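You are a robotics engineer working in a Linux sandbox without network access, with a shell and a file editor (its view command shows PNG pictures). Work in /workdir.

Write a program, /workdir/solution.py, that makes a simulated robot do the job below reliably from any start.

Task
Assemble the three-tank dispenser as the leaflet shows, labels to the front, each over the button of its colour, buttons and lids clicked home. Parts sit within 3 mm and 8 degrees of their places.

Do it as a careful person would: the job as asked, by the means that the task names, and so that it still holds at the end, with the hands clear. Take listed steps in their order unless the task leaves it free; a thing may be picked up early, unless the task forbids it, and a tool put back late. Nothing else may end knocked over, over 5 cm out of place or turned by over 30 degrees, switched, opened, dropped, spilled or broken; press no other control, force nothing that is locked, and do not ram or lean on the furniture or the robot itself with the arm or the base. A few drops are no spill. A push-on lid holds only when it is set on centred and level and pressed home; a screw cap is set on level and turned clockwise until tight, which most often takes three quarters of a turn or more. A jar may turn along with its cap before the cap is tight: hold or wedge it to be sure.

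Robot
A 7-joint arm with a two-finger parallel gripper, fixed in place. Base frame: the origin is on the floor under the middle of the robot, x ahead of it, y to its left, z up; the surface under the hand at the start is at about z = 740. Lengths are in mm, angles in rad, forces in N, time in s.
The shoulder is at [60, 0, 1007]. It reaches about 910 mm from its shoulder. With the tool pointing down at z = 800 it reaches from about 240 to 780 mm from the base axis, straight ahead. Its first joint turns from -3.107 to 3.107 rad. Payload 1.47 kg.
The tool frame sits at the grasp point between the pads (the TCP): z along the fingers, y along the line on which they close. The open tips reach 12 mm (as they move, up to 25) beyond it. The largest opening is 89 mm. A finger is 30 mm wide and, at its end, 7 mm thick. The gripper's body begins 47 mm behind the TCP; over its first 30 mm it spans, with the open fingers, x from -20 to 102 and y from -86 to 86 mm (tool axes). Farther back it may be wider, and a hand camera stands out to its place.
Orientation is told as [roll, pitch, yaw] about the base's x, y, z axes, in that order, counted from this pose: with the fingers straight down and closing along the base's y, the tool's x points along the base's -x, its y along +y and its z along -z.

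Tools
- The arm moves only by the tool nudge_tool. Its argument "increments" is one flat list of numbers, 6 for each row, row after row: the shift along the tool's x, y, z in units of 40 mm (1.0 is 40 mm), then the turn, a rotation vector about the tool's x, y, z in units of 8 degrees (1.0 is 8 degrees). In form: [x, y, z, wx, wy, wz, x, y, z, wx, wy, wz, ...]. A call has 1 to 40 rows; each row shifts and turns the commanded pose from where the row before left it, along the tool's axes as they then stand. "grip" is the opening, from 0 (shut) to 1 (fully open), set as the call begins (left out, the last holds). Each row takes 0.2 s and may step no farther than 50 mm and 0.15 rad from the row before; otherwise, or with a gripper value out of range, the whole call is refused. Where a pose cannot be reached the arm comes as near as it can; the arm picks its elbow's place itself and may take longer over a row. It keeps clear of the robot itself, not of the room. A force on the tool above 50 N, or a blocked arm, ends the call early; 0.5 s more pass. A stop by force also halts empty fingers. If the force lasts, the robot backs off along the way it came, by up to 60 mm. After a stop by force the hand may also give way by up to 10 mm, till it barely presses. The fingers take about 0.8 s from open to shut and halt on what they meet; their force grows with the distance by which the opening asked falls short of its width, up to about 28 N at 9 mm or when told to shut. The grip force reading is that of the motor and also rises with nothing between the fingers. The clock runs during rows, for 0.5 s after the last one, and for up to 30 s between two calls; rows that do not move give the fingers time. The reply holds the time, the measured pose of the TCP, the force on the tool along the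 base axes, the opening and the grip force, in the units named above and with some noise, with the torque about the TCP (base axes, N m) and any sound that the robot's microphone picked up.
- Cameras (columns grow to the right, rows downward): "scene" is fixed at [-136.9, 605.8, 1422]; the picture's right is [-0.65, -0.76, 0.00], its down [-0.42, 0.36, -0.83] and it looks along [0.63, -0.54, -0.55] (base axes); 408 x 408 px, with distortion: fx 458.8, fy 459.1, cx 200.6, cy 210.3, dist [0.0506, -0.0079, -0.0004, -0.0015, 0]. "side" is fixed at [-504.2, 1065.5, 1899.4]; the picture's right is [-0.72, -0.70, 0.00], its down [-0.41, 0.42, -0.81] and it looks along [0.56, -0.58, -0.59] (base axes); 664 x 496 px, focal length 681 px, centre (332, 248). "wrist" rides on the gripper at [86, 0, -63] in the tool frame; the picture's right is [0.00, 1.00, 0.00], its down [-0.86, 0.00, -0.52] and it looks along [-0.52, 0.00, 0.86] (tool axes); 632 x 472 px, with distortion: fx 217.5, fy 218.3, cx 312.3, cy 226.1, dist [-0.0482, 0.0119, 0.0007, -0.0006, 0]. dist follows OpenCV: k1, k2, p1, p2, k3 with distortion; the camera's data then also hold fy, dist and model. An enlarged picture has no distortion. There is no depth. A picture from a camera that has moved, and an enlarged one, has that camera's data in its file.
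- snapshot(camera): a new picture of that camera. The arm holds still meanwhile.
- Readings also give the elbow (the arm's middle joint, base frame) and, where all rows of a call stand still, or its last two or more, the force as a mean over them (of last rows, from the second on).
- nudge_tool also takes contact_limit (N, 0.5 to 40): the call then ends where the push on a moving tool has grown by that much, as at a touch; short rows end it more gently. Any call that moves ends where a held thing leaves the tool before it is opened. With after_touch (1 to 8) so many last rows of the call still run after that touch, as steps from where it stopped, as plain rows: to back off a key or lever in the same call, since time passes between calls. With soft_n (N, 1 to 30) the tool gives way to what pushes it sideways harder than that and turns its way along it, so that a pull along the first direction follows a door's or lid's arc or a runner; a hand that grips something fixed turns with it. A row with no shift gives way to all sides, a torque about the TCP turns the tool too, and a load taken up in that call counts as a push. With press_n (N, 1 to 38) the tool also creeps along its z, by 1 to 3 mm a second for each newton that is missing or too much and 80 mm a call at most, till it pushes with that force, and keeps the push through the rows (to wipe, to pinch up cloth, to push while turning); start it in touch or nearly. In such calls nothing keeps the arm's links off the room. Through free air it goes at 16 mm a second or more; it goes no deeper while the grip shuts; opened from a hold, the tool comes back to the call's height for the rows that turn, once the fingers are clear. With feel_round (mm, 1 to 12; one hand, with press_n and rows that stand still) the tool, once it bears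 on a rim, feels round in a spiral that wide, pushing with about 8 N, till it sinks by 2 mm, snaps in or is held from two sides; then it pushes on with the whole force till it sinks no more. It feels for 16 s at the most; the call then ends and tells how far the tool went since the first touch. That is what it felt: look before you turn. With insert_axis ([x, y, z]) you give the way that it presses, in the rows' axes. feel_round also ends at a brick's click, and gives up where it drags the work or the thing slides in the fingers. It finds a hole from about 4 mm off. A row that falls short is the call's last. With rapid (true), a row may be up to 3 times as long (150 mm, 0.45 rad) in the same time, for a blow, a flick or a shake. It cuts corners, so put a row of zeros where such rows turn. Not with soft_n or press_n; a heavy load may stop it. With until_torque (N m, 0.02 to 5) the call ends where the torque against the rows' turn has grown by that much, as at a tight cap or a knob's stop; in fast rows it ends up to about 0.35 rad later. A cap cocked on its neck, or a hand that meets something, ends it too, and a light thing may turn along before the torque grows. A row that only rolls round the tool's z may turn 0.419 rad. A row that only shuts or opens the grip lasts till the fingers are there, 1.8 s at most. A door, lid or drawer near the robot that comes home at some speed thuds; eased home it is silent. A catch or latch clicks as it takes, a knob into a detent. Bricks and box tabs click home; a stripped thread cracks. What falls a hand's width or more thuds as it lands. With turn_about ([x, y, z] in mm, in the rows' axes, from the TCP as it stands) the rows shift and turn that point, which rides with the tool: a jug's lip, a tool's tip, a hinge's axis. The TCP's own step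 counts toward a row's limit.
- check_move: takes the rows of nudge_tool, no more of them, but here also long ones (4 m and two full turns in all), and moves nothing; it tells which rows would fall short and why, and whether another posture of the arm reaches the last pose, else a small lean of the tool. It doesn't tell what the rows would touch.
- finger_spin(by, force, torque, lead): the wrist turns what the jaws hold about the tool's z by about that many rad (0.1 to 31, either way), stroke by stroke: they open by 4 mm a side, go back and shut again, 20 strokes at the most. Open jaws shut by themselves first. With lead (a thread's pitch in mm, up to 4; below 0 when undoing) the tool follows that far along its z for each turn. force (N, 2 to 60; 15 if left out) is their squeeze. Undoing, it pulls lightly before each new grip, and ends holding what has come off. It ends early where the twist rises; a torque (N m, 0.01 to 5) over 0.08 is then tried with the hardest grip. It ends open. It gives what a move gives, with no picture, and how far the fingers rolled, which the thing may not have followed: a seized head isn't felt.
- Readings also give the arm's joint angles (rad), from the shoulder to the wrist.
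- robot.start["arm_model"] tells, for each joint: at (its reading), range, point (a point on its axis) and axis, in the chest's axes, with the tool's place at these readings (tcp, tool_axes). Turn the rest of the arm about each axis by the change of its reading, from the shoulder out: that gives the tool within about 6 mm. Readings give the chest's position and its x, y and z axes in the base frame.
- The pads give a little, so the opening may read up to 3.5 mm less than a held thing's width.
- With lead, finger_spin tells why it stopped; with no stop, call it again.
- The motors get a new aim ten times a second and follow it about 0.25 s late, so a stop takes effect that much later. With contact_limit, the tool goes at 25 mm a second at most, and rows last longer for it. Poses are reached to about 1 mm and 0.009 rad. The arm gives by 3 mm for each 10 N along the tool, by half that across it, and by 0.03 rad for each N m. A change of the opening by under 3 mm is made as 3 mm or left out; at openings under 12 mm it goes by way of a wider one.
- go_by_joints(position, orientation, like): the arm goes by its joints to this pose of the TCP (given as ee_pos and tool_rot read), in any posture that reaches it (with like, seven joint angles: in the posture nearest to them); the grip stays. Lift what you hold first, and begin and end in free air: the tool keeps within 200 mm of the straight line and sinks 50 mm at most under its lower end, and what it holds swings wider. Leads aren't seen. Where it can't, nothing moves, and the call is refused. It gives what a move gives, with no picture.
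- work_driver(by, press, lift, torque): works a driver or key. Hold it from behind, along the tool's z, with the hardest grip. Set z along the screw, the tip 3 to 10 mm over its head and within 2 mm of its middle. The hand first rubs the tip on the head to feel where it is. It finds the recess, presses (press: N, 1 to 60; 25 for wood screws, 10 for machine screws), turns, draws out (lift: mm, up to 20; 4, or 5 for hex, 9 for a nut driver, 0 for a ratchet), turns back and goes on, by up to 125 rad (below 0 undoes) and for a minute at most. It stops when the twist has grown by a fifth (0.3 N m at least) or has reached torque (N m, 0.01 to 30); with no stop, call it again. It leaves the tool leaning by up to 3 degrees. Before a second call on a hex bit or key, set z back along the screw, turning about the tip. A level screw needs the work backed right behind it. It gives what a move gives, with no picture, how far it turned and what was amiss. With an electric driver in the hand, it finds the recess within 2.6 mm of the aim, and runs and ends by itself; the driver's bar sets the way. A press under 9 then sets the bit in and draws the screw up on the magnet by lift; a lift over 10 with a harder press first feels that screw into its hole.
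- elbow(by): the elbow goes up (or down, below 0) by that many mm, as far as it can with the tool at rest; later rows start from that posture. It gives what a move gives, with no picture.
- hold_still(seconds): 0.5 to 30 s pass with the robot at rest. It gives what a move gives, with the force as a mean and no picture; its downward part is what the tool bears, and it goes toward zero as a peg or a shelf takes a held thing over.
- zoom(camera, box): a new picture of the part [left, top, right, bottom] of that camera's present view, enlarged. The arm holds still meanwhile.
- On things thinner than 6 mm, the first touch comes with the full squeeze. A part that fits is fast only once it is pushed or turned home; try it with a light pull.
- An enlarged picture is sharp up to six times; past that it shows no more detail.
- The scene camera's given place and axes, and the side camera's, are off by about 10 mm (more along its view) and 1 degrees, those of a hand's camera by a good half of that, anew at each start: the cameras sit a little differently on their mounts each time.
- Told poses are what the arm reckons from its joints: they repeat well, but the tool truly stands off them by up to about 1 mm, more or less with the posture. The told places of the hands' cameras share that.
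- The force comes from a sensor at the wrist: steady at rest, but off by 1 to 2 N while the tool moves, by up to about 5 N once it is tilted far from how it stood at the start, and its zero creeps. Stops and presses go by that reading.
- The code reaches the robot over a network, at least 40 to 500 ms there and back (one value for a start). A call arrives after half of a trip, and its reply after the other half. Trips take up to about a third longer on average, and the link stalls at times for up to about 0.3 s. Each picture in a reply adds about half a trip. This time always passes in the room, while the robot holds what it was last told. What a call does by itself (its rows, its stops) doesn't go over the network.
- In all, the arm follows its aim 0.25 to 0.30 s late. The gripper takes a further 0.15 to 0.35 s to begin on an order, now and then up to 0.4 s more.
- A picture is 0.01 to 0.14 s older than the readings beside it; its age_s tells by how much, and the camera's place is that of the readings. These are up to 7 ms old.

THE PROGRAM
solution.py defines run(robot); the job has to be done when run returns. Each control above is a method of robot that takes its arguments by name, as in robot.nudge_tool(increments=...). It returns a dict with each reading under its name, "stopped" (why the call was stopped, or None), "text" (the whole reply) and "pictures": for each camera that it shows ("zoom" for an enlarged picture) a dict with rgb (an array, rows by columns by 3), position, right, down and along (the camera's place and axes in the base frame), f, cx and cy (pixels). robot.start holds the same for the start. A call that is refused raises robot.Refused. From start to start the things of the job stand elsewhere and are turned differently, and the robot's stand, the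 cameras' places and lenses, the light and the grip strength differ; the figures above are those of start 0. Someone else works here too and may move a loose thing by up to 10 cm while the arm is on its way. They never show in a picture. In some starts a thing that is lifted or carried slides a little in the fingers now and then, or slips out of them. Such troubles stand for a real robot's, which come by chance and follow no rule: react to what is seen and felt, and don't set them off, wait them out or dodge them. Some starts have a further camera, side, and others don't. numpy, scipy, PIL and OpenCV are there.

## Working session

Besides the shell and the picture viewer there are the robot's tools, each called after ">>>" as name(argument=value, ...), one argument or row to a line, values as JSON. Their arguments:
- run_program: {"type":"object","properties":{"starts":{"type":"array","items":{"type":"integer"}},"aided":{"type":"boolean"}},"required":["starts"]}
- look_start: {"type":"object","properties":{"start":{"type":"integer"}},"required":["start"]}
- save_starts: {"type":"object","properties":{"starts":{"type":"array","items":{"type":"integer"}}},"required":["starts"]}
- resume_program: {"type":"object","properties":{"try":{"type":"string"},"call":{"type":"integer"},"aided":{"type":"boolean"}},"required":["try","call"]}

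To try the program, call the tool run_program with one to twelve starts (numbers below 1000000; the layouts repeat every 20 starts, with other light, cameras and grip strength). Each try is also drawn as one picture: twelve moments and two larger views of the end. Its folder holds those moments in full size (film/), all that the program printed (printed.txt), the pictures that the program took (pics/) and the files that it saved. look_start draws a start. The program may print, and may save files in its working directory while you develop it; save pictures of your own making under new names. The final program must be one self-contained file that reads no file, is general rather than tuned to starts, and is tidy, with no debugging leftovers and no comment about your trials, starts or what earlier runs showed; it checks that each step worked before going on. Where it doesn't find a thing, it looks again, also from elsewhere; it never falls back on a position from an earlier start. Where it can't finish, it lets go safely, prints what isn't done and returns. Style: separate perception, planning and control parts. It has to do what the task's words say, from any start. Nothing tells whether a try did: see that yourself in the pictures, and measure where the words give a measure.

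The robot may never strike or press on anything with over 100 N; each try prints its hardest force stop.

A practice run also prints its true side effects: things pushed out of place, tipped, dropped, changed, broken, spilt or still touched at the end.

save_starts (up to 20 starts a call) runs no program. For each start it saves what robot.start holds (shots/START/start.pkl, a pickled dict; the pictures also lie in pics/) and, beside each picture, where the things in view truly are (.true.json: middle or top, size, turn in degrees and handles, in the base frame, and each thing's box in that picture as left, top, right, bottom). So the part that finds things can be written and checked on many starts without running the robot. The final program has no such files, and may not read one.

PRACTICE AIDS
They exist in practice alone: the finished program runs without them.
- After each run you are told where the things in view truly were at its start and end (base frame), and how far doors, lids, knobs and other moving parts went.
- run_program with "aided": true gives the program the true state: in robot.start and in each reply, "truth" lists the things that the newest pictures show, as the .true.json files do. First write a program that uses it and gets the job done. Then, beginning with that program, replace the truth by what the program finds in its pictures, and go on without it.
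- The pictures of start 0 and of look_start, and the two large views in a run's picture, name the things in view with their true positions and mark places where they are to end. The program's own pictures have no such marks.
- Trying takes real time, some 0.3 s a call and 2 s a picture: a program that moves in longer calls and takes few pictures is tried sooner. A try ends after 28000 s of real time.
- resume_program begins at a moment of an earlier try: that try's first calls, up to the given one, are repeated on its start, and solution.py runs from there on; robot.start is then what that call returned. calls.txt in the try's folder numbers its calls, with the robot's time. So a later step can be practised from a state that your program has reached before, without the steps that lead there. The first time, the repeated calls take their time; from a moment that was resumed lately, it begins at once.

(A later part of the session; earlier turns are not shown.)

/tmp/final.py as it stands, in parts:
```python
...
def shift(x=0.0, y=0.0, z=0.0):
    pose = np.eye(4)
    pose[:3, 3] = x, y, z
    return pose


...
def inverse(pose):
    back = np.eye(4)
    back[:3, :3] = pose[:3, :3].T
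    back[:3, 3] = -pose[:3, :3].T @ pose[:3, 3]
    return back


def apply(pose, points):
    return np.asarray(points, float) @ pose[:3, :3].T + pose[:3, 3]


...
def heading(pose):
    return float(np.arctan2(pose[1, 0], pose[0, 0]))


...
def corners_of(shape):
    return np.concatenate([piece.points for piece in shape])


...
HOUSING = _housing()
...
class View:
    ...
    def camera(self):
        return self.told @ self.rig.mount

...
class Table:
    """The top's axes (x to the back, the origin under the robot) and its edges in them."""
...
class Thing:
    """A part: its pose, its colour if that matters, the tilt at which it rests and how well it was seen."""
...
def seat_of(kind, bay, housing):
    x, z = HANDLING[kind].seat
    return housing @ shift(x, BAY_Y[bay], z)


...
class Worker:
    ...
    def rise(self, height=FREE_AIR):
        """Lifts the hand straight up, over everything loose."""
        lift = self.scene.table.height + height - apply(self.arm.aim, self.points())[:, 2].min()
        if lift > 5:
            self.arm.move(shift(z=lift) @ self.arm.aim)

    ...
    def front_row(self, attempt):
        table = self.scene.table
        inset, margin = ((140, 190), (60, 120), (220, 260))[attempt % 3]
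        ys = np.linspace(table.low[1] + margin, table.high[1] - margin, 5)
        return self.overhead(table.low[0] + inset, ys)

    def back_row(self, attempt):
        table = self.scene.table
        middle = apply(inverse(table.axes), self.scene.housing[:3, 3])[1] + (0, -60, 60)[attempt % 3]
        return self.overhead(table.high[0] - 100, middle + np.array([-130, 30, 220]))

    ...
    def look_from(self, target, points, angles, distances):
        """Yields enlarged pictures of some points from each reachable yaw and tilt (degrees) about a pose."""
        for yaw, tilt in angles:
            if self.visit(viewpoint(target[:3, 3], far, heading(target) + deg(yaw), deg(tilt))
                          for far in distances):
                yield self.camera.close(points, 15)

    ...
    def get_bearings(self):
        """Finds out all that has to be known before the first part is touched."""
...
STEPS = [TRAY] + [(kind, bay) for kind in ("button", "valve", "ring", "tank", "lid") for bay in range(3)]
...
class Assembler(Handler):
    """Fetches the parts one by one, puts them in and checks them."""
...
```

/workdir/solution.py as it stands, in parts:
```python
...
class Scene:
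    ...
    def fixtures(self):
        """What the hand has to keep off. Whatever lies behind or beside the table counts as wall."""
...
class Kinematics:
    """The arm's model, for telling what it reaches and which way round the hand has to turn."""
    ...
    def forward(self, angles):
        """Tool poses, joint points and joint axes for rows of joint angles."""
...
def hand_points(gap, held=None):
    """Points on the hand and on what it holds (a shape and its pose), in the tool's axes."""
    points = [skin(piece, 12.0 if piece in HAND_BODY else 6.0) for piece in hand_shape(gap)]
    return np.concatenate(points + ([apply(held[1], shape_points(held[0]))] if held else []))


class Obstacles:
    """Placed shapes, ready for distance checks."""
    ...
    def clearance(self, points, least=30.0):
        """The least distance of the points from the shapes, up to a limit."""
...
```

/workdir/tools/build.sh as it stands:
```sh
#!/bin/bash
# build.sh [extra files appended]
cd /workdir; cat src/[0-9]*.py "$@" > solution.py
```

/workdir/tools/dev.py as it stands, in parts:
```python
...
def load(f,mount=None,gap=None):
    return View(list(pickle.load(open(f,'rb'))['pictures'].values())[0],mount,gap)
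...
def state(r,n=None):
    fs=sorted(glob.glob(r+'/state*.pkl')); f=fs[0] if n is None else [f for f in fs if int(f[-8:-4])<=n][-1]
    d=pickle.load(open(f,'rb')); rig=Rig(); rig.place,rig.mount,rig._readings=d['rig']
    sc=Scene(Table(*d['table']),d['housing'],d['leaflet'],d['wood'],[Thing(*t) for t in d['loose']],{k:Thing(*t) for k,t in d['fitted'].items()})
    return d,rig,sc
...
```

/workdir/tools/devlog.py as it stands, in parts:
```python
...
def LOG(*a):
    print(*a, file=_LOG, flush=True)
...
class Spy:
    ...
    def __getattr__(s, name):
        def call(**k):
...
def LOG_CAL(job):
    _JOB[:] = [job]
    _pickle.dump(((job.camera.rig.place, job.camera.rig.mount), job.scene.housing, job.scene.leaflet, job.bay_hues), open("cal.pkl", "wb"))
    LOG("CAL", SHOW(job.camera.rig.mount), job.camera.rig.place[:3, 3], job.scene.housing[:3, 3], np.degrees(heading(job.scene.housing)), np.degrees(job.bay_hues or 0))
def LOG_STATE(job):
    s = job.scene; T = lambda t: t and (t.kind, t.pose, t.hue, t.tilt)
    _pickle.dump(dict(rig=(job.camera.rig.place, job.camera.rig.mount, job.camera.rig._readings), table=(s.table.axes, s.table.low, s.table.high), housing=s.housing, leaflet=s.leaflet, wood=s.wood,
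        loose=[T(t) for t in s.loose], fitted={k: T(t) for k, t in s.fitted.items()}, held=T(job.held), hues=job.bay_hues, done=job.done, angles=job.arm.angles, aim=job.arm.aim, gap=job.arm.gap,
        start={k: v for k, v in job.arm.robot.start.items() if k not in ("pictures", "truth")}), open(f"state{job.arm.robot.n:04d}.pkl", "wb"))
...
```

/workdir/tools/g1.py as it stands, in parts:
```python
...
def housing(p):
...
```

View /workdir/runs/053_start66/film.png

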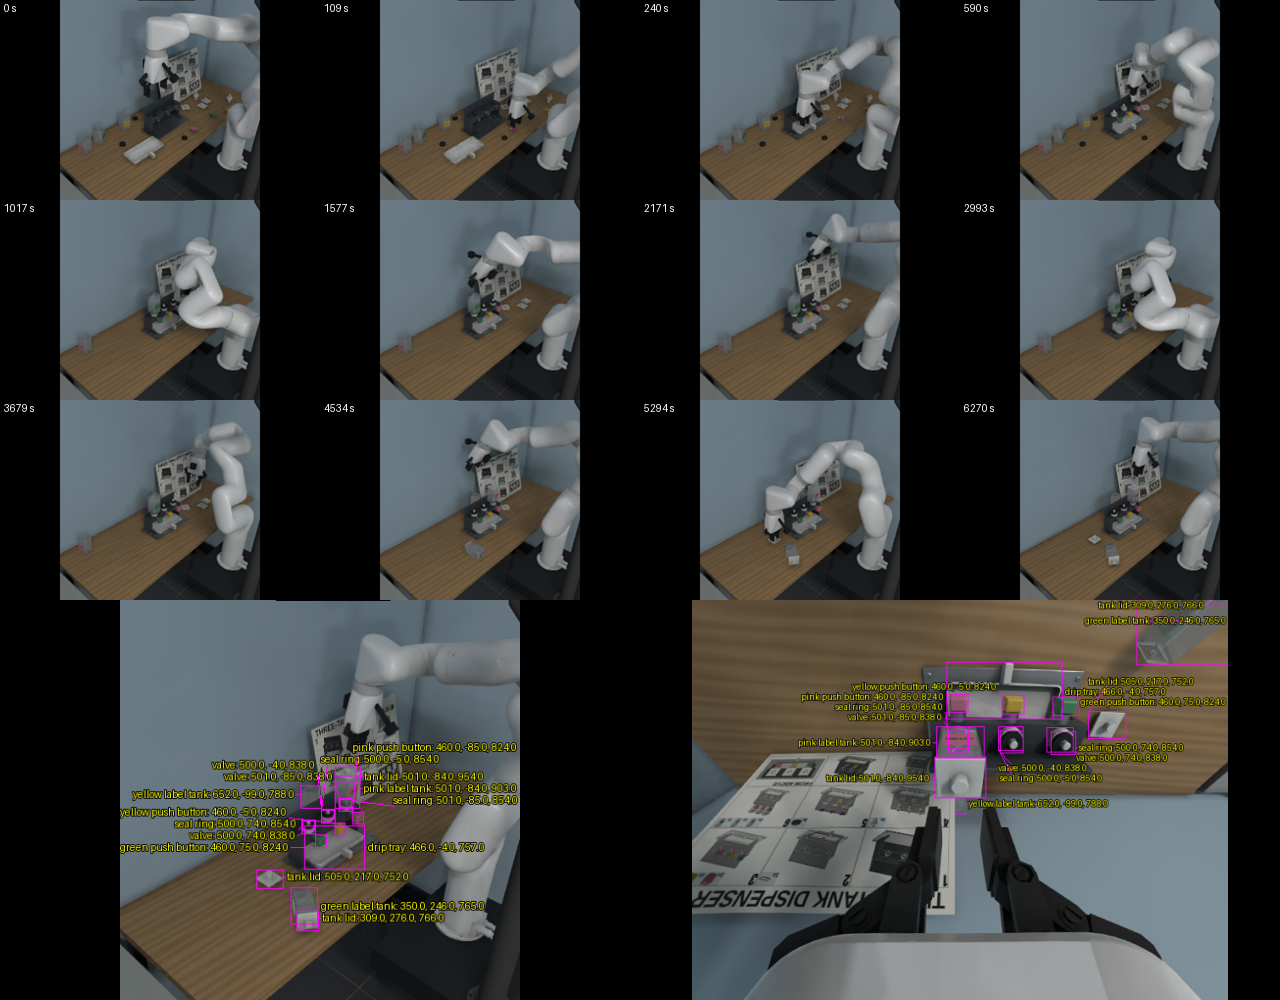

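```bash
cd /workdir; cat > /tmp/h.py <<'E'
exec(open('tools/dev.py').read())
seen={}
for r in sorted(glob.glob('runs/*')):
    if not glob.glob(r+'/state*.pkl'): continue
    try: d,rig,sc=state(r)
    except Exception as e: continue
    seen[int(r.split('start')[1])]=(r,sc.housing[:2,3].round(),round(np.degrees(heading(sc.housing))),(inverse(sc.housing)@sc.leaflet)[:2,3].round(),apply(inverse(sc.table.axes),sc.housing[:3,3])[:2].round(), sc.table.low.round(), sc.table.high.round())
for k in sorted(seen): print(k,*seen[k])
print(d['start']['arm_model'])
E
python3 /tmp/h.py; grep -h "go_by" runs/036*/log.txt | head -5 | cut -c1-330
```

```text
0 runs/022_start0 [551. -56.] 0 [  74. -374.] [551. -55.] [ 296. -718.] [747. 532.]
1 runs/022_start1 [600. -55.] 0 [  66. -371.] [600. -56.] [ 348. -720.] [796. 526.]
2 runs/025_start2 [450. -56.] 0 [  52. -409.] [450. -56.] [ 197. -719.] [647. 527.]
3 runs/023_start3 [551.  -4.] 0 [  75. -353.] [551.  -5.] [ 297. -668.] [748. 579.]
4 runs/023_start4 [600.  -6.] 0 [  60. -414.] [600.  -5.] [ 348. -666.] [799. 580.]
5 runs/025_start5 [550. -55.] 0 [  66. -370.] [550. -55.] [ 297. -715.] [747. 528.]
6 runs/022_start6 [500.  -5.] 0 [  76. -294.] [500.  -5.] [ 249. -663.] [695. 579.]
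7 runs/021_start7 [463. 315.] 45 [  21. -370.] [ 550. -104.] [ 297. -766.] [747. 482.]
8 runs/022_start8 [500. -55.] 0 [  43. -367.] [500. -53.] [ 245. -714.] [699. 534.]
9 runs/024_start9 [651.  -5.] 0 [  58. -422.] [651.  -3.] [ 396. -666.] [847. 580.]
10 runs/023_start10 [ 552. -104.] 0 [  23. -419.] [ 552. -104.] [ 301. -767.] [751. 484.]
11 runs/023_start11 [450.  -5.] 0 [  43. -274.] [450.  -5.] [ 196. -667.] [647. 580.]
12 runs/024_start12 [ 602. -155.] 0 [  35. -306.] [ 602. -155.] [ 349. -815.] [799. 431.]
13 runs/024_start13 [ 599. -105.] 0 [ -27. -412.] [ 599. -104.] [ 345. -763.] [799. 487.]
14 runs/024_start14 [600.  -5.] 0 [ -14. -433.] [600.  -5.] [ 345. -667.] [799. 579.]
15 runs/025_start15 [ 650. -105.] 0 [  69. -353.] [ 650. -106.] [ 397. -767.] [847. 483.]
16 runs/024_start16 [ 500. -106.] 0 [  70. -372.] [ 500. -106.] [ 248. -768.] [699. 479.]
17 runs/025_start17 [ 385. -393.] -45 [  49. -393.] [550.  -4.] [ 296. -667.] [749. 579.]
18 runs/025_start18 [ 550. -105.] 0 [  75. -375.] [ 551. -104.] [ 297. -767.] [747. 479.]
19 runs/025_start19 [ 385. -322.] -45 [  66. -423.] [501.  44.] [ 249. -617.] [699. 628.]
20 runs/030_start20 [550. -55.] 0 [  74. -374.] [550. -56.] [ 296. -716.] [748. 527.]
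21 runs/030_start21 [602. -54.] 0 [  66. -372.] [602. -53.] [ 348. -715.] [799. 532.]
23 runs/029_start23 [550.  -5.] 0 [  75. -352.] [550.  -4.] [ 296. -666.] [747. 581.]
26 runs/030_start26 [500.  -5.] 0 [  75. -295.] [500.  -5.] [ 249. -667.] [695. 580.]
27 runs/031_start27 [462. 315.] 45 [  21. -369.] [ 549. -106.] [ 294. -765.] [748. 483.]
28 runs/029_start28 [500. -56.] 0 [  42. -366.] [500. -56.] [ 249. -719.] [699. 531.]
30 runs/026_start30 [ 550. -106.] 0 [  23. -418.] [ 550. -106.] [ 297. -767.] [747. 479.]
31 runs/029_start31 [451.  -6.] 0 [  44. -275.] [451.  -6.] [ 196. -668.] [648. 579.]
33 runs/026_start33 [ 600. -105.] 0 [ -28. -412.] [ 600. -106.] [ 349. -767.] [795. 479.]
39 runs/029_start39 [ 386. -323.] -45 [  66. -424.] [501.  46.] [ 248. -616.] [699. 632.]
42 runs/051_start42 [450. -56.] 0 [  56. -418.] [450. -55.] [ 196. -715.] [648. 528.]
43 runs/033_start43 [550.  -5.] 0 [  75. -353.] [550.  -4.] [ 296. -666.] [747. 580.]
{'at': [0.81158, -0.30404, -0.0384, 1.88705, -0.01239, 1.55998, -2.36911], 'range': [[-3.05433, 3.05433], [-2.02458, 2.05949], [-3.05433, 3.05433], [-0.05236, 3.15905], [-3.05433, 3.05433], [-1.65806, 3.10669], [-3.05433, 3.05433]], 'point': [[60.0, 0.0, 0.0], [60.0, 0.0, 0.0], [-0.4, -63.6, 279.6], [35.5, -28.7, 295.3], [281.5, 211.0, 368.5], [281.5, 211.0, 368.5], [335.7, 264.0, 271.4]], 'axis': [[0.0, 0.0, 1.0], [-0.7254, 0.6883, 0.0], [-0.2061, -0.2172, 0.9541], [-0.6996, 0.7144, 0.0115], [0.7143, 0.6997, -0.0124], [-0.6998, 0.7144, -0.0009], [-0.0005, -0.0019, -1.0]], 'slides': [False, False, False, False, False, False, False], 'tcp': [335.7, 263.7, 121.6], 'tool_axes': [[-1.0, -0.0026, 0.0006], [-0.0026, 1.0, -0.0018], [-0.0005, -0.0019, -1.0]]}
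#7 go_by posit=[510.25, 163.28, 1033.43] orien=[0.0, -0.0, -1.66] like=[0.35, 0.0, 0.0, 1.85, 0.0, 1.29, -1.13] -> 446.9 [510.1, 163.4, 1033.4] [0.1, 0.0, -95.2] F [0.5, -0.1, -0.1] M [0.02, 0.09, 0.02] gap 20.8 0.1 J [0.79, -0.0, -0.44, 1.85, -0.0, 1.29, -1.13] 
#133 go_by posit=[510.24, 163.29, 1033.43] orien=[0.0, -0.0, -1.82] like=[0.35, 0.0, 0.0, 1.85, 0.0, 1.29, -0.97] -> 630.6 [510.2, 163.1, 1033.0] [0.2, -0.1, -104.2] F [-0.1, 0.2, 0.2] M [-0.03, -0.02, 0.03] gap 41.6 0.0 J [0.51, -0.0, -0.16, 1.86, -0.0, 1.29, -0.97] 
#200 go_by posit=[510.23, 163.29, 1033.43] orien=[0.0, -0.0, -1.94] like=[0.35, 0.0, 0.0, 1.85, 0.0, 1.29, -0.85] -> 751.9 [510.1, 163.3, 1033.5] [-0.1, -0.2, -111.3] F [-0.3, -0.1, 0.1] M [0.01, -0.04, 0.02] gap 46.4 0.0 J [0.55, 0.0, -0.2, 1.85, -0.0, 1.3, -0.85] 
#232 go_by posit=[510.26, 163.28, 1033.43] orien=[0.0, -0.0, -1.59] like=[0.35, 0.0, 0.0, 1.85, 0.0, 1.29, -1.2] -> 817.4 [510.4, 163.5, 1033.0] [0.0, -0.1, -91.4] F [-0.7, 0.3, 0.0] M [-0.06, -0.07, 0.01] gap 46.4 0.0 J [0.82, 0.0, -0.47, 1.85, -0.0, 1.29, -1.2] 
#305 go_by posit=[488.53, 251.18, 1158.05] orien=[-0.15, -1.1, 0.9] like=[1.96, -0.79, -0.83, 2.15, 1.79, -0.72, 0.85] -> 962.7 [488.3, 251.9, 1158.3] [-8.4, -62.6, 51.5] F [-0.8, 0.0, 0.1] M [-0.02, -0.02, -0.04] gap 41.6 0.1 J [1.96, -0.78, -0.84, 2.13, 1.81, -0.72, 0.84] 
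```

```bash
cd /workdir; cat > tools/mkposture.py <<'E'
"""mkposture.py: writes /tmp/pos.py, an extra that walks the search's viewpoints with a make-believe full dispenser"""
import sys,pickle,glob
runs=['030_start26','029_start31','030_start21','031_start27','024_start9','025_start2','024_start16','025_start19','024_start12']
S=[]
for r in runs:
    d=pickle.load(open(sorted(glob.glob(f'runs/{r}/state*.pkl'))[0],'rb')); S.append(d)
open('/tmp/pos.py','w').write(f'''
_STATES = _pickle.loads({pickle.dumps(S)!r})
class Fine(Spy):
    def nudge_tool(s, **k):
        inc = k['increments']; call = s.__getattr__('nudge_tool')
        for i in range(0, len(inc), 30):
            o = call(**{{**k, 'increments': inc[i:i + 30]}})
            if o['stopped']: break
        return o
def run(robot):
    import traceback
    d = min(_STATES, key=lambda d: np.linalg.norm(np.array(d['start']['joint angles']) - robot.start['joint angles']))
    LOG('state match', np.linalg.norm(np.array(d['start']['joint angles']) - robot.start['joint angles']))
    spy = Fine(robot); job = Assembler(spy)
    rig, s = job.camera.rig, job.scene
    s.table = Table(*d["table"]); s.housing, s.leaflet, s.wood = d["housing"], d["leaflet"], d["wood"]
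    s.loose = [Thing(*t) for t in d["loose"]]
    s.fitted = {{k: Thing(k[0], seat_of(*k, s.housing)) for k in STEPS}}
    LOG_STATE(job)
    job.camera.halves = lambda: LOG("VIEW over") or []
    job.camera.close = lambda *a: LOG("VIEW close") or None
    try:
        for attempt in range(2):
            job.front_row(attempt); job.back_row(attempt)
            LOG("LEDGES"); list(job.ledge_views() if hasattr(job, "ledge_views") else job.look_from(s.housing @ shift(-25, 0, 60), apply(s.housing, corners_of(HOUSING)), ((-40, -10), (0, -20), (0, 20), (40, -10)), (300, 350, 420)))
            LOG("AFTER"); job.rise()
        job.front_row(2)
    except Exception: LOG("CRASH", traceback.format_exc())
    LOG("END")
''')
E
python3 tools/mkposture.py; tools/build.sh tools/devlog.py /tmp/pos.py
```

```text
(no output)
```

>>> run_program(
  starts=[26,31,21],
  aided=true,
)

```text
start 26: the program ran to its end; ended at 242 s after 161 calls; force stops 0; side effects: none; picture: runs/054_start26/film.png
truly, at the start (base frame, mm): drip tray middle [398.0, 239.0, 752.0], turned -93.0 degrees; valve middle [586.0, -33.0, 770.0], turned 86.0 degrees; seal ring middle [527.0, 283.0, 744.0], turned 166.0 degrees; green label tank middle [627.0, 348.0, 785.0], turned -61.0 degrees; valve middle [521.0, -356.0, 770.0], turned -84.0 degrees; seal ring middle [647.0, 80.0, 744.0], turned -80.0 degrees; yellow label tank middle [622.0, 184.0, 785.0], turned -93.0 degrees; valve middle [344.0, -486.0, 770.0], turned -148.0 degrees; seal ring middle [326.0, 17.0, 744.0], turned -147.0 degrees; pink label tank middle [619.0, 441.0, 785.0], turned -172.0 degrees; green push button middle [334.0, -270.0, 753.0], turned -121.0 degrees; tank lid middle [505.0, -223.0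, 752.0], turned -131.0 degrees; yellow push button middle [290.0, -373.0, 753.0], turned -95.0 degrees; tank lid middle [438.0, -314.0, 752.0], turned -91.0 degrees; pink push button middle [330.0, -67.0, 753.0], turned -95.0 degrees; tank lid middle [454.0, -382.0, 752.0], turned -93.0 degrees
truly, at the end (base frame, mm): drip tray middle [398.0, 239.0, 752.0], turned -93.0 degrees; valve middle [586.0, -33.0, 770.0], turned 86.0 degrees; seal ring middle [527.0, 283.0, 744.0], turned 166.0 degrees; green label tank middle [627.0, 348.0, 785.0], turned -61.0 degrees; valve middle [521.0, -356.0, 770.0], turned -84.0 degrees; seal ring middle [647.0, 80.0, 744.0], turned -80.0 degrees; yellow label tank middle [622.0, 184.0, 785.0], turned -93.0 degrees; valve middle [344.0, -486.0, 770.0], turned -148.0 degrees; seal ring middle [326.0, 17.0, 744.0], turned -147.0 degrees; pink label tank middle [619.0, 441.0, 785.0], turned -172.0 degrees; green push button middle [334.0, -270.0, 753.0], turned -121.0 degrees; tank lid middle [505.0, -223.0, 752.0], turned -131.0 degrees; yellow push button middle [290.0, -373.0, 753.0], turned -95.0 degrees; tank lid middle [438.0, -314.0, 752.0], turned -91.0 degrees; pink push button middle [330.0, -67.0, 753.0], turned -95.0 degrees; tank lid middle [454.0, -382.0, 752.0], turned -93.0 degrees

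start 31: the program ran to its end; ended at 215 s after 166 calls; force stops 0; side effects: none; picture: runs/054_start31/film.png
truly, at the start (base frame, mm): drip tray middle [318.0, 309.0, 752.0], turned -108.0 degrees; valve middle [544.0, -30.0, 770.0], turned 99.0 degrees; seal ring middle [587.0, 78.0, 744.0], turned 130.0 degrees; green label tank middle [509.0, 313.0, 785.0], turned -159.0 degrees; valve middle [426.0, -413.0, 770.0], turned 139.0 degrees; seal ring middle [289.0, 127.0, 744.0], turned -179.0 degrees; yellow label tank middle [466.0, 200.0, 785.0], turned -83.0 degrees; valve middle [402.0, -513.0, 770.0], turned 111.0 degrees; seal ring middle [551.0, 134.0, 744.0], turned 86.0 degrees; pink label tank middle [506.0, 449.0, 785.0], turned 133.0 degrees; green push button middle [244.0, -278.0, 753.0], turned -85.0 degrees; tank lid middle [387.0, -178.0, 752.0], turned -110.0 degrees; yellow push button middle [287.0, -369.0, 753.0], turned -69.0 degrees; tank lid middle [413.0, -269.0, 752.0], turned -175.0 degrees; pink push button middle [273.0, -197.0, 753.0], turned -89.0 degrees; tank lid middle [335.0, -278.0, 752.0], turned -67.0 degrees
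truly, at the end (base frame, mm): drip tray middle [318.0, 309.0, 752.0], turned -108.0 degrees; valve middle [544.0, -30.0, 770.0], turned 99.0 degrees; seal ring middle [587.0, 78.0, 744.0], turned 130.0 degrees; green label tank middle [509.0, 313.0, 785.0], turned -159.0 degrees; valve middle [426.0, -413.0, 770.0], turned 139.0 degrees; seal ring middle [289.0, 127.0, 744.0], turned -179.0 degrees; yellow label tank middle [466.0, 200.0, 785.0], turned -83.0 degrees; valve middle [402.0, -513.0, 770.0], turned 111.0 degrees; seal ring middle [551.0, 134.0, 744.0], turned 86.0 degrees; pink label tank middle [506.0, 449.0, 785.0], turned 133.0 degrees; green push button middle [244.0, -278.0, 753.0], turned -85.0 degrees; tank lid middle [387.0, -178.0, 752.0], turned -110.0 degrees; yellow push button middle [287.0, -369.0, 753.0], turned -69.0 degrees; tank lid middle [413.0, -269.0, 752.0], turned -175.0 degrees; pink push button middle [273.0, -197.0, 753.0], turned -89.0 degrees; tank lid middle [335.0, -278.0, 752.0], turned -67.0 degrees

start 21: the program ran to its end; ended at 228 s after 160 calls; force stops 0; side effects: none; picture: runs/054_start21/film.png
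truly, at the start (base frame, mm): drip tray middle [465.0, 166.0, 752.0], turned -123.0 degrees; valve middle [486.0, -112.0, 770.0], turned 154.0 degrees; seal ring middle [740.0, 2.0, 744.0], turned 137.0 degrees; green label tank middle [660.0, 223.0, 785.0], turned -108.0 degrees; valve middle [619.0, -278.0, 770.0], turned 161.0 degrees; seal ring middle [729.0, 81.0, 744.0], turned 6.0 degrees; yellow label tank middle [618.0, 123.0, 785.0], turned -77.0 degrees; seal ring middle [523.0, 344.0, 744.0], turned -174.0 degrees; pink label tank middle [595.0, 339.0, 785.0], turned 62.0 degrees; green push button middle [465.0, -384.0, 753.0], turned -86.0 degrees; tank lid middle [498.0, -238.0, 752.0], turned -98.0 degrees; yellow push button middle [388.0, -316.0, 753.0], turned -85.0 degrees; tank lid middle [529.0, -337.0, 752.0], turned -104.0 degrees; pink push button middle [428.0, -257.0, 753.0], turned -66.0 degrees; tank lid middle [560.0, -420.0, 752.0], turned -118.0 degrees
truly, at the end (base frame, mm): drip tray middle [465.0, 166.0, 752.0], turned -123.0 degrees; valve middle [486.0, -112.0, 770.0], turned 154.0 degrees; seal ring middle [740.0, 2.0, 744.0], turned 137.0 degrees; green label tank middle [660.0, 223.0, 785.0], turned -108.0 degrees; valve middle [619.0, -278.0, 770.0], turned 161.0 degrees; seal ring middle [729.0, 81.0, 744.0], turned 6.0 degrees; yellow label tank middle [618.0, 123.0, 785.0], turned -77.0 degrees; valve middle [678.0, -90.0, 770.0], turned -132.0 degrees; seal ring middle [523.0, 344.0, 744.0], turned -174.0 degrees; pink label tank middle [595.0, 339.0, 785.0], turned 62.0 degrees; green push button middle [465.0, -384.0, 753.0], turned -86.0 degrees; tank lid middle [498.0, -238.0, 752.0], turned -98.0 degrees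; yellow push button middle [388.0, -316.0, 753.0], turned -85.0 degrees; tank lid middle [529.0, -337.0, 752.0], turned -104.0 degrees; pink push button middle [428.0, -257.0, 753.0], turned -66.0 degrees; tank lid middle [560.0, -420.0, 752.0], turned -118.0 degrees
```

```bash
cd /workdir; cp /tmp/final_v3.py solution.py; cat > tools/links.py <<'E'
exec(open('tools/dev.py').read())
import ast
def link_room(K,obst,angles):
    tools,joints,_=K.forward(np.atleast_2d(angles)); out=[]
    for tool,j in zip(tools,joints):
        chain=j[[1,2,3,4,6]]; pts=np.concatenate([np.linspace(a,b,10) for a,b in zip(chain,chain[1:])])
        out.append((obst.clearance(pts,400.)-60, obst.clearance(apply(tool,hand_points(88.8)),300.), j[3][2]))
    return np.array(out)
for r in sys.argv[1:]:
    d,rig,sc=state(r); K=Kinematics(d['start'])
    sc.fitted={k:Thing(k[0],seat_of(*k,sc.housing)) for k in STEPS}
    obst=Obstacles(sc.fixtures()); prev=np.array(d['start']['joint angles']); print(r); worst=[]
    for l in open(r+'/log.txt'):
        if l.startswith(('VIEW','LEDGES','AFTER','CRASH','  NOWAY','state')):
            w=np.min(worst,0).round() if worst else ''
            print('  ',l.strip(),'| on the way: link, hand, elbow z',w,'| at',link_room(K,obst,prev)[0].round(),prev); worst=[]; continue
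        m=re.search(r' J (\[[^\]]*\])',l)
        if not m: continue
        q=np.array(ast.literal_eval(m.group(1)))
        rr=link_room(K,obst,np.linspace(prev,q,25 if 'go_by' in l else 3))
        if 'go_by' in l or 'elbow' in l[:12]: print('      ',l[:11],prev,'->',q,rr.min(0).round())
        worst.append(rr.min(0)); prev=q
E
python3 tools/links.py runs/054_start26
```

```text
runs/054_start26
   state match 0.0 | on the way: link, hand, elbow z  | at [ 252.  152. 1289.] [-0.62 -0.49  0.3   2.01  0.14  1.61  2.79]
   VIEW over | on the way: link, hand, elbow z [  68.   74. 1289.] | at [ 139.  111. 1293.] [-0.35  0.14 -0.94  1.68  0.66  1.26 -1.44]
   VIEW over | on the way: link, hand, elbow z [ 139.  111. 1268.] | at [ 212.  129. 1268.] [-0.4  -0.66 -0.42  2.37  0.15  1.   -0.84]
   VIEW over | on the way: link, hand, elbow z [ 135.   74. 1250.] | at [ 200.  113. 1250.] [-0.3  -0.79  0.08  2.52  0.22  0.89 -0.33]
   VIEW over | on the way: link, hand, elbow z [ 126.   53. 1228.] | at [ 212.  126. 1230.] [-0.09 -0.87  0.57  2.45  0.26  0.97  0.32]
   VIEW over | on the way: link, hand, elbow z [ 137.   94. 1230.] | at [ 187.  159. 1275.] [-0.18 -0.51  1.08  2.02  0.03  1.02  0.9 ]
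       #27 elbow b [-0.52  0.    0.88  1.85 -0.    1.29  0.91] -> [-1.09  0.44  1.69  1.83 -0.45  1.39  1.25] [ 122.   39. 1275.]
       #28 go_by p [-1.09  0.44  1.69  1.83 -0.45  1.39  1.25] -> [-0.02  0.    0.36  1.85  0.    1.29  0.9 ] [  98.   18. 1275.]
   VIEW over | on the way: link, hand, elbow z [  98.   18. 1275.] | at [ 158.   89. 1304.] [ 0.05 -0.16  0.4   2.02 -0.24  0.79  0.59]
   VIEW over | on the way: link, hand, elbow z [ 127.   49. 1301.] | at [ 146.   82. 1301.] [ 0.01 -0.33  0.04  2.22 -0.02  0.72  0.06]
   VIEW over | on the way: link, hand, elbow z [ 134.   55. 1301.] | at [ 148.   81. 1303.] [-0.03 -0.26 -0.26  2.14  0.13  0.74 -0.37]
   LEDGES | on the way: link, hand, elbow z  | at [ 148.   81. 1303.] [-0.03 -0.26 -0.26  2.14  0.13  0.74 -0.37]
   VIEW close | on the way: link, hand, elbow z [  97.   23. 1286.] | at [  97.   34. 1286.] [ 0.41 -0.53 -0.13  2.53 -0.24  1.06 -2.04]
   VIEW close | on the way: link, hand, elbow z [  89.   34. 1188.] | at [ 123.  105. 1188.] [ 0.4  -1.08 -0.4   2.91 -0.49  0.97 -2.78]
   VIEW close | on the way: link, hand, elbow z [  81.   15. 1188.] | at [  81.   29. 1283.] [ 1.94 -0.3  -1.8   1.79 -0.23  1.64 -2.94]
   VIEW close | on the way: link, hand, elbow z [  81.   19. 1283.] | at [ 102.   30. 1286.] [-0.09 -0.53 -0.18  2.52  0.06  1.03  2.16]
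   AFTER | on the way: link, hand, elbow z  | at [ 102.   30. 1286.] [-0.09 -0.53 -0.18  2.52  0.06  1.03  2.16]
   VIEW over | on the way: link, hand, elbow z [  44.   30. 1233.] | at [  69.   42. 1233.] [ 0.77 -0.66 -1.74  1.47 -0.18  1.27 -1.07]
       #75 go_by p [ 0.93 -0.   -0.58  1.85  0.    1.29 -1.07] -> [ 0.93 -0.   -0.58  1.85  0.    1.29 -1.07] [ 129.   69. 1300.]
   VIEW over | on the way: link, hand, elbow z [  69.   17. 1217.] | at [ 213.  172. 1217.] [-0.03 -0.9  -0.82  2.29 -0.28  1.13 -0.68]
   VIEW over | on the way: link, hand, elbow z [ 149.   72. 1214.] | at [ 200.  113. 1244.] [ 0.12 -0.82 -0.28  2.52 -0.18  0.88 -0.05]
   VIEW over | on the way: link, hand, elbow z [  97.   42. 1244.] | at [ 213.  134. 1256.] [ 0.29 -0.73  0.52  2.38 -0.03  1.02  0.78]
   VIEW over | on the way: link, hand, elbow z [ 120.   92. 1256.] | at [ 121.   94. 1293.] [-0.1  -0.27  1.31  1.85 -0.27  1.18  1.31]
       #100 elbow  [-0.42  0.    0.77  1.85 -0.    1.29  1.31] -> [-1.35 -0.44  1.46  1.83  0.44  1.38  0.97] [ 128.   57. 1275.]
       #101 go_by  [-1.35 -0.44  1.46  1.83  0.44  1.38  0.97] -> [ 0.18 -0.    0.17  1.85 -0.    1.29  1.32] [ 128.   57. 1275.]
   VIEW over | on the way: link, hand, elbow z [ 100.   50. 1275.] | at [ 161.   93. 1304.] [ 0.23 -0.24  0.12  2.12 -0.23  0.76  0.48]
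   VIEW over | on the way: link, hand, elbow z [ 126.   49. 1300.] | at [ 149.   85. 1300.] [ 0.16 -0.34 -0.22  2.22 -0.06  0.72 -0.03]
   VIEW over | on the way: link, hand, elbow z [ 137.   57. 1300.] | at [ 151.   84. 1303.] [ 0.14 -0.21 -0.54  2.06  0.14  0.77 -0.5 ]
   LEDGES | on the way: link, hand, elbow z  | at [ 151.   84. 1303.] [ 0.14 -0.21 -0.54  2.06  0.14  0.77 -0.5 ]
   VIEW close | on the way: link, hand, elbow z [  98.   19. 1283.] | at [  98.   33. 1283.] [ 0.6  -0.55 -0.3   2.52 -0.34  1.09 -1.96]
   VIEW close | on the way: link, hand, elbow z [  87.   33. 1176.] | at [ 121.  105. 1176.] [ 0.52 -1.12 -0.51  2.89 -0.62  1.03 -2.68]
   VIEW close | on the way: link, hand, elbow z [  80.   12. 1176.] | at [  80.   29. 1283.] [ 1.95 -0.3  -1.81  1.78 -0.23  1.64 -2.94]
   VIEW close | on the way: link, hand, elbow z [  80.   18. 1283.] | at [ 101.   33. 1286.] [-0.06 -0.53 -0.2   2.52  0.04  1.04  2.18]
   AFTER | on the way: link, hand, elbow z  | at [ 101.   33. 1286.] [-0.06 -0.53 -0.2   2.52  0.04  1.04  2.18]
   VIEW over | on the way: link, hand, elbow z [  39.   19. 1286.] | at [ 210.  182. 1296.] [ 0.55 -0.19 -1.44  1.84  0.27  1.   -1.02]
       #147 go_by  [ 0.76 -0.   -0.4   1.85  0.    1.29 -1.02] -> [ 0.75  0.   -0.41  1.85  0.    1.29 -1.03] [ 127.   69. 1300.]
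   VIEW over | on the way: link, hand, elbow z [  79.   18. 1269.] | at [ 197.  124. 1269.] [ 0.09 -0.63 -0.62  2.32 -0.12  0.88 -0.46]
   VIEW over | on the way: link, hand, elbow z [ 133.   55. 1248.] | at [ 198.  111. 1248.] [ 0.06 -0.8  -0.16  2.53 -0.1   0.87 -0.04]
   VIEW over | on the way: link, hand, elbow z [ 128.   55. 1248.] | at [ 202.  116. 1264.] [ 0.15 -0.7   0.24  2.45 -0.05  0.86  0.41]
   VIEW over | on the way: link, hand, elbow z [ 144.   71. 1264.] | at [ 214.  159. 1296.] [ 0.05 -0.35  0.71  2.1  -0.18  0.92  0.86]
```

```bash
cd /workdir; ls runs/053_start66/film; awk '$2>975 && $2<1075' runs/053_start66/calls.txt | tr '\n' ';'; echo; awk '$2>2940 && $2<3030' runs/053_start66/calls.txt | tr '\n' ';'; python3 tools/links.py runs/054_start31 runs/054_start21 | cut -c1-170 | grep -v "VIEW over.*\[ *1[0-9][0-9]\."
```

```text
00_0s.png
01_109s.png
02_240s.png
03_590s.png
04_1017s.png
05_1577s.png
06_2171s.png
07_2993s.png
08_3679s.png
09_4534s.png
10_5294s.png
11_6270s.png
577 976.0 s nudge_tool;578 976.3 s zoom;579 976.7 s check_move;580 979.1 s nudge_tool;581 979.4 s zoom;582 979.8 s check_move;583 982.9 s nudge_tool;584 983.2 s zoom;585 983.6 s check_move;586 992.4 s nudge_tool;587 994.6 s nudge_tool;588 994.9 s zoom;589 1017.4 s check_move;590 1021.0 s nudge_tool;591 1024.2 s go_by_joints;592 1024.5 s check_move;593 1031.3 s nudge_tool;594 1031.6 s zoom;595 1032.0 s zoom;596 1032.5 s check_move;597 1039.4 s nudge_tool;598 1040.5 s elbow;599 1040.8 s check_move;600 1043.0 s nudge_tool;601 1044.8 s go_by_joints;602 1046.0 s check_move;603 1052.2 s nudge_tool;604 1052.5 s zoom;605 1052.9 s zoom;606 1053.7 s check_move;607 1057.3 s nudge_tool;608 1057.6 s zoom;609 1058.0 s zoom;610 1058.9 s check_move;611 1063.1 s nudge_tool;612 1063.4 s zoom;613 1063.8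 s zoom;614 1064.3 s check_move;615 1067.3 s nudge_tool;616 1067.6 s zoom;617 1068.0 s zoom;618 1068.4 s check_move;619 1073.2 s nudge_tool;620 1074.3 s elbow;621 1074.6 s check_move;
1505 2947.1 s check_move;1506 2952.5 s nudge_tool;1507 2952.8 s zoom;1508 2953.2 s check_move;1509 2955.8 s nudge_tool;1510 2956.1 s zoom;1511 2956.5 s check_move;1512 2959.7 s nudge_tool;1513 2960.0 s zoom;1514 2960.4 s check_move;1515 2969.2 s nudge_tool;1516 2971.4 s nudge_tool;1517 2971.7 s zoom;1518 2993.0 s check_move;1519 2996.8 s nudge_tool;1520 3000.0 s go_by_joints;1521 3000.3 s check_move;1522 3007.1 s nudge_tool;1523 3007.4 s zoom;1524 3007.8 s zoom;1525 3008.3 s check_move;1526 3015.5 s nudge_tool;1527 3016.6 s elbow;1528 3016.8 s check_move;1529 3019.1 s nudge_tool;1530 3020.2 s elbow;1531 3020.5 s check_move;1532 3023.9 s nudge_tool;1533 3025.9 s elbow;1534 3028.8 s go_by_joints;1535 3029.1 s check_move;runs/054_start31
   state match 0.0 | on the way: link, hand, elbow z  | at [ 154.  126. 1297.] [ 1.41 -0.32 -0.81  1.86 -0.23  1.51 -2.49]
       #29 elbow b [ 1.96 -0.18 -1.51  1.85 -0.18  1.31 -0.49] -> [ 2.06 -0.5  -1.44  1.83 -0.51  1.41 -0.24] [  79.   56. 1267.]
       #30 go_by p [ 2.06 -0.5  -1.44  1.83 -0.51  1.41 -0.24] -> [ 0.49 -0.   -0.14  1.85 -0.    1.29 -0.63] [  79.   56. 1267.]
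   LEDGES | on the way: link, hand, elbow z  | at [ 159.   90. 1300.] [ 0.09 -0.32  0.39  2.16 -0.18  0.8   0.59]
   VIEW close | on the way: link, hand, elbow z [ 100.   23. 1258.] | at [ 101.   31. 1258.] [ 0.55 -0.74 -0.2   2.64 -0.32  1.16 -1.93]
   VIEW close | on the way: link, hand, elbow z [  91.   31. 1098.] | at [ 121.  107. 1098.] [ 0.5  -1.42 -0.42  2.98 -0.57  1.25 -2.68]
   VIEW close | on the way: link, hand, elbow z [  61.   22. 1098.] | at [  61.   28. 1301.] [ 1.   -0.12 -0.96  1.97 -0.08  1.59 -3.07]
   VIEW close | on the way: link, hand, elbow z [  61.   20. 1263.] | at [  98.   34. 1263.] [-0.45 -0.71  0.09  2.64  0.23  1.14  1.98]
   AFTER | on the way: link, hand, elbow z  | at [  98.   34. 1263.] [-0.45 -0.71  0.09  2.64  0.23  1.14  1.98]
   VIEW over | on the way: link, hand, elbow z [  44.   34. 1261.] | at [  70.   43. 1261.] [-0.67  0.45 -1.13  1.42  0.93  1.64 -1.77]
       #78 go_by p [ 0.47  0.   -0.12  1.85  0.    1.3  -1.6 ] -> [ 0.47  0.   -0.12  1.85  0.    1.3  -1.6 ] [  81.   58. 1300.]
   VIEW over | on the way: link, hand, elbow z [  68.   14. 1256.] | at [ 212.  173. 1261.] [-0.38 -0.67 -0.73  2.24  0.04  1.15 -1.06]
       #102 elbow  [-0.33 -0.    0.68  1.85  0.    1.29  1.37] -> [-1.36 -0.47  1.45  1.83  0.48  1.4   1.01] [  80.   61. 1271.]
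       #103 go_by  [-1.36 -0.47  1.45  1.83  0.48  1.4   1.01] -> [ 0.28  0.    0.08  1.85 -0.    1.29  1.38] [  81.   62. 1271.]
   LEDGES | on the way: link, hand, elbow z  | at [ 127.   56. 1285.] [ 0.4  -0.47 -0.76  2.19 -0.17  0.79 -0.3 ]
   VIEW close | on the way: link, hand, elbow z [  95.   23. 1236.] | at [  95.   35. 1236.] [ 0.98 -0.84 -0.53  2.62 -0.58  1.3  -1.68]
   VIEW close | on the way: link, hand, elbow z [  85.   35. 1051.] | at [ 121.  105. 1051.] [ 0.79 -1.57 -0.58  2.95 -0.81  1.46 -2.46]
   VIEW close | on the way: link, hand, elbow z [  62.   20. 1051.] | at [  62.   28. 1250.] [ 1.62 -0.64 -1.31  1.95 -0.47  1.73 -2.66]
   VIEW close | on the way: link, hand, elbow z [  62.   20. 1250.] | at [ 100.   31. 1263.] [-0.24 -0.71 -0.09  2.64  0.09  1.11  2.1 ]
   AFTER | on the way: link, hand, elbow z  | at [ 100.   31. 1263.] [-0.24 -0.71 -0.09  2.64  0.09  1.11  2.1 ]
   VIEW over | on the way: link, hand, elbow z [  32.   20. 1263.] | at [ 210.  174. 1273.] [ 0.41 -0.49 -1.25  1.93 -0.07  1.02 -0.86]
       #149 go_by  [ 0.83  0.   -0.48  1.85 -0.    1.29 -0.86] -> [ 0.83 -0.   -0.48  1.85 -0.    1.29 -0.86] [  80.   56. 1300.]
runs/054_start21
   state match 0.0 | on the way: link, hand, elbow z  | at [ 262.  174. 1301.] [-0.58 -0.33  0.21  1.88  0.07  1.59  2.76]
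   NOWAY [ 448.75  124.76 1095.83] | on the way: link, hand, elbow z  | at [ 210.  129. 1260.] [-0.76 -0.72  0.34  2.44  0.56  0.95 -0.67]
       #21 elbow b [-0.52 -0.    0.87  1.85  0.    1.29 -0.67] -> [-1.34 -0.44  1.45  1.83  0.44  1.38 -1.01] [ 157.   74. 1275.]
       #22 go_by p [-1.34 -0.44  1.45  1.83  0.44  1.38 -1.01] -> [ 0.19  0.    0.16  1.85  0.    1.29 -0.67] [ 157.   74. 1275.]
   LEDGES | on the way: link, hand, elbow z  | at [ 141.   75. 1289.] [-0.95  0.16  0.65  1.72  0.1   0.78 -0.38]
   VIEW close | on the way: link, hand, elbow z [  97.   21. 1284.] | at [  97.   33. 1297.] [-0.83 -0.3   0.84  2.26  0.14  0.96 -2.51]
   VIEW close | on the way: link, hand, elbow z [  88.   33. 1281.] | at [ 120.  105. 1281.] [ 0.33 -0.55 -0.48  2.64 -0.33  0.67 -3.05]
   VIEW close | on the way: link, hand, elbow z [  90.   27. 1212.] | at [  94.   28. 1212.] [ 2.41 -0.71 -2.09  1.22 -0.52  1.87 -2.9 ]
   VIEW close | on the way: link, hand, elbow z [  86.   20. 1212.] | at [ 101.   29. 1297.] [ 1.69  0.25 -2.09  2.15  0.43  1.07  1.83]
   AFTER | on the way: link, hand, elbow z  | at [ 101.   29. 1297.] [ 1.69  0.25 -2.09  2.15  0.43  1.07  1.83]
       #68 elbow b [ 1.96  0.   -1.61  1.85  0.    1.29  1.6 ] -> [ 2.06 -0.48 -1.44  1.83 -0.48  1.4   1.97] [ 155.  103. 1270.]
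       #69 go_by p [ 2.06 -0.48 -1.44  1.83 -0.48  1.4   1.97] -> [ 0.5   0.   -0.16  1.85  0.    1.29  1.6 ] [ 157.  102. 1270.]
   VIEW over | on the way: link, hand, elbow z [  48.   12. 1209.] | at [  70.   43. 1209.] [-0.86  0.69 -0.79  0.96  1.    1.59 -1.46]
   VIEW over | on the way: link, hand, elbow z [  70.   43. 1209.] | at [ 223.  187. 1292.] [-0.24 -0.41 -0.66  2.14  0.21  0.99 -1.  ]
       #98 elbow b [-0.75  0.01  1.1   1.84 -0.    1.3   0.88] -> [-1.09  0.44  1.68  1.83 -0.44  1.39  1.22] [ 145.   75. 1274.]
       #99 go_by p [-1.09  0.44  1.68  1.83 -0.44  1.39  1.22] -> [0.17 0.   0.18 1.85 0.   1.29 0.88] [ 104.   75. 1274.]
   LEDGES | on the way: link, hand, elbow z  | at [ 144.   77. 1283.] [-0.33  0.21 -0.14  1.6   0.34  0.86 -0.61]
   VIEW close | on the way: link, hand, elbow z [  98.   20. 1281.] | at [  98.   33. 1304.] [-0.12 -0.2   0.18  2.26 -0.1   0.96 -2.33]
   VIEW close | on the way: link, hand, elbow z [  86.   33. 1281.] | at [ 120.  105. 1281.] [ 0.32 -0.55 -0.48  2.64 -0.33  0.67 -3.05]
   VIEW close | on the way: link, hand, elbow z [  90.   26. 1214.] | at [  92.   26. 1214.] [ 2.4  -0.7  -2.09  1.23 -0.52  1.86 -2.91]
   VIEW close | on the way: link, hand, elbow z [  86.   20. 1214.] | at [  99.   31. 1298.] [ 1.72  0.24 -2.12  2.16  0.42  1.06  1.84]
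   AFTER | on the way: link, hand, elbow z  | at [  99.   31. 1298.] [ 1.72  0.24 -2.12  2.16  0.42  1.06  1.84]
       #136 elbow  [ 2.07 -0.   -1.72  1.85 -0.    1.29  1.6 ] -> [ 2.07 -0.   -1.72  1.85 -0.    1.29  1.6 ] [ 157.  103. 1300.]
       #140 elbow  [ 2.22  0.02 -1.63  1.85  0.02  1.29  1.58] -> [ 2.04  0.47 -1.7   1.83  0.47  1.4   1.24] [ 171.  150. 1271.]
       #141 go_by  [ 2.04  0.47 -1.7   1.83  0.47  1.4   1.24] -> [ 0.84  0.   -0.24  1.85  0.    1.29  1.6 ] [ 145.  102. 1271.]
   VIEW over | on the way: link, hand, elbow z [  51.   11. 1251.] | at [ 210.  182. 1251.] [-0.23  0.49 -0.94  1.35  0.89  1.28 -1.24]
```

```bash
cd /workdir; cat > /tmp/pos2.py <<'E'
def run(robot):
    import traceback
    spy = Spy(robot); job = Assembler(spy); job.get_bearings(); LOG_CAL(job); LOG_STATE(job)
    s = job.scene
    s.fitted = {k: Thing(k[0], seat_of(*k, s.housing)) for k in STEPS if k[0] != "lid" and (k[0] != "tank" or k[1] == 0)}
    job.camera.halves = lambda: LOG("VIEW over") or []
    job.camera.close = lambda *a: LOG("VIEW close") or None
    try:
        for attempt in range(3):
            job.front_row(attempt); job.back_row(attempt)
            LOG("LEDGES"); list(job.look_from(s.housing @ shift(-25, 0, 60), apply(s.housing, corners_of(HOUSING)), ((-40, -10), (0, -20), (0, 20), (40, -10)), (300, 350, 420)))
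            LOG("AFTER"); job.rise()
        job.front_row(2)
    except Exception: LOG("CRASH", traceback.format_exc())
    LOG("END")
E
tools/build.sh tools/devlog.py /tmp/pos2.py; awk 'NR>=505 && NR<=578' runs/053_start66/calls.txt | awk '{printf "%s %s %s; ",$1,$2,substr($4,1,5)}'
```

```text
505 857.1 nudge; 506 858.7 nudge; 507 861.3 nudge; 508 862.7 nudge; 509 864.1 nudge; 510 865.5 nudge; 511 866.9 nudge; 512 867.2 check; 513 868.9 nudge; 514 869.2 zoom; 515 870.2 check; 516 873.2 nudge; 517 874.4 nudge; 518 875.6 nudge; 519 875.9 snaps; 520 877.0 nudge; 521 877.3 zoom; 522 878.6 nudge; 523 881.1 nudge; 524 881.4 zoom; 525 883.8 nudge; 526 884.0 zoom; 527 884.9 check; 528 890.1 nudge; 529 891.3 nudge; 530 892.9 nudge; 531 893.2 check; 532 901.4 nudge; 533 901.7 zoom; 534 902.1 zoom; 535 902.5 check; 536 906.3 nudge; 537 909.2 go_by; 538 909.5 check; 539 912.9 nudge; 540 913.1 zoom; 541 913.6 zoom; 542 914.4 check; 543 917.8 nudge; 544 918.0 zoom; 545 918.5 zoom; 546 918.9 check; 547 921.9 nudge; 548 922.2 zoom; 549 922.6 zoom; 550 923.1 check; 551 926.1 nudge; 552 926.4 zoom; 553 926.8 zoom; 554 927.2 check; 555 933.5 nudge; 556 934.5 elbow; 557 934.9 check; 558 937.1 nudge; 559 938.2 elbow; 560 938.5 check; 561 942.1 nudge; 562 943.7 elbow; 563 946.6 go_by; 564 946.9 check; 565 949.7 nudge; 566 949.9 zoom; 567 950.4 zoom; 568 950.8 check; 569 953.4 nudge; 570 953.7 zoom; 571 954.1 zoom; 572 954.6 check; 573 957.4 nudge; 574 957.7 zoom; 575 958.1 zoom; 576 970.6 check; 577 976.0 nudge; 578 976.3 zoom; 
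```

>>> run_program(
  starts=[66],
  aided=true,
)

```text
start 66: the program ran to its end; ended at 328 s after 158 calls; force stops 0; side effects: none; picture: runs/055_start66/film.png
truly, at the start (base frame, mm): drip tray middle [398.0, 239.0, 752.0], turned -93.0 degrees; valve middle [586.0, -33.0, 770.0], turned 86.0 degrees; seal ring middle [527.0, 283.0, 744.0], turned 166.0 degrees; green label tank middle [627.0, 348.0, 785.0], turned -61.0 degrees; valve middle [521.0, -356.0, 770.0], turned -84.0 degrees; seal ring middle [647.0, 80.0, 744.0], turned -80.0 degrees; yellow label tank middle [622.0, 184.0, 785.0], turned -93.0 degrees; valve middle [344.0, -486.0, 770.0], turned -148.0 degrees; seal ring middle [326.0, 17.0, 744.0], turned -147.0 degrees; pink label tank middle [619.0, 441.0, 785.0], turned -172.0 degrees; green push button middle [334.0, -270.0, 753.0], turned -121.0 degrees; tank lid middle [505.0, -223.0, 752.0], turned -131.0 degrees; yellow push button middle [290.0, -373.0, 753.0], turned -95.0 degrees; tank lid middle [438.0, -314.0, 752.0], turned -91.0 degrees; pink push button middle [330.0, -67.0, 753.0], turned -95.0 degrees; tank lid middle [454.0, -382.0, 752.0], turned -93.0 degrees
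truly, at the end (base frame, mm): drip tray middle [398.0, 239.0, 752.0], turned -93.0 degrees; valve middle [586.0, -33.0, 770.0], turned 86.0 degrees; seal ring middle [527.0, 283.0, 744.0], turned 166.0 degrees; green label tank middle [627.0, 348.0, 785.0], turned -61.0 degrees; valve middle [521.0, -356.0, 770.0], turned -84.0 degrees; seal ring middle [647.0, 80.0, 744.0], turned -80.0 degrees; yellow label tank middle [622.0, 184.0, 785.0], turned -93.0 degrees; valve middle [344.0, -486.0, 770.0], turned -148.0 degrees; seal ring middle [326.0, 17.0, 744.0], turned -147.0 degrees; pink label tank middle [619.0, 441.0, 785.0], turned -172.0 degrees; green push button middle [334.0, -270.0, 753.0], turned -121.0 degrees; tank lid middle [505.0, -223.0, 752.0], turned -131.0 degrees; yellow push button middle [290.0, -373.0, 753.0], turned -95.0 degrees; tank lid middle [438.0, -314.0, 752.0], turned -91.0 degrees; pink push button middle [330.0, -67.0, 753.0], turned -95.0 degrees; tank lid middle [454.0, -382.0, 752.0], turned -93.0 degrees
```

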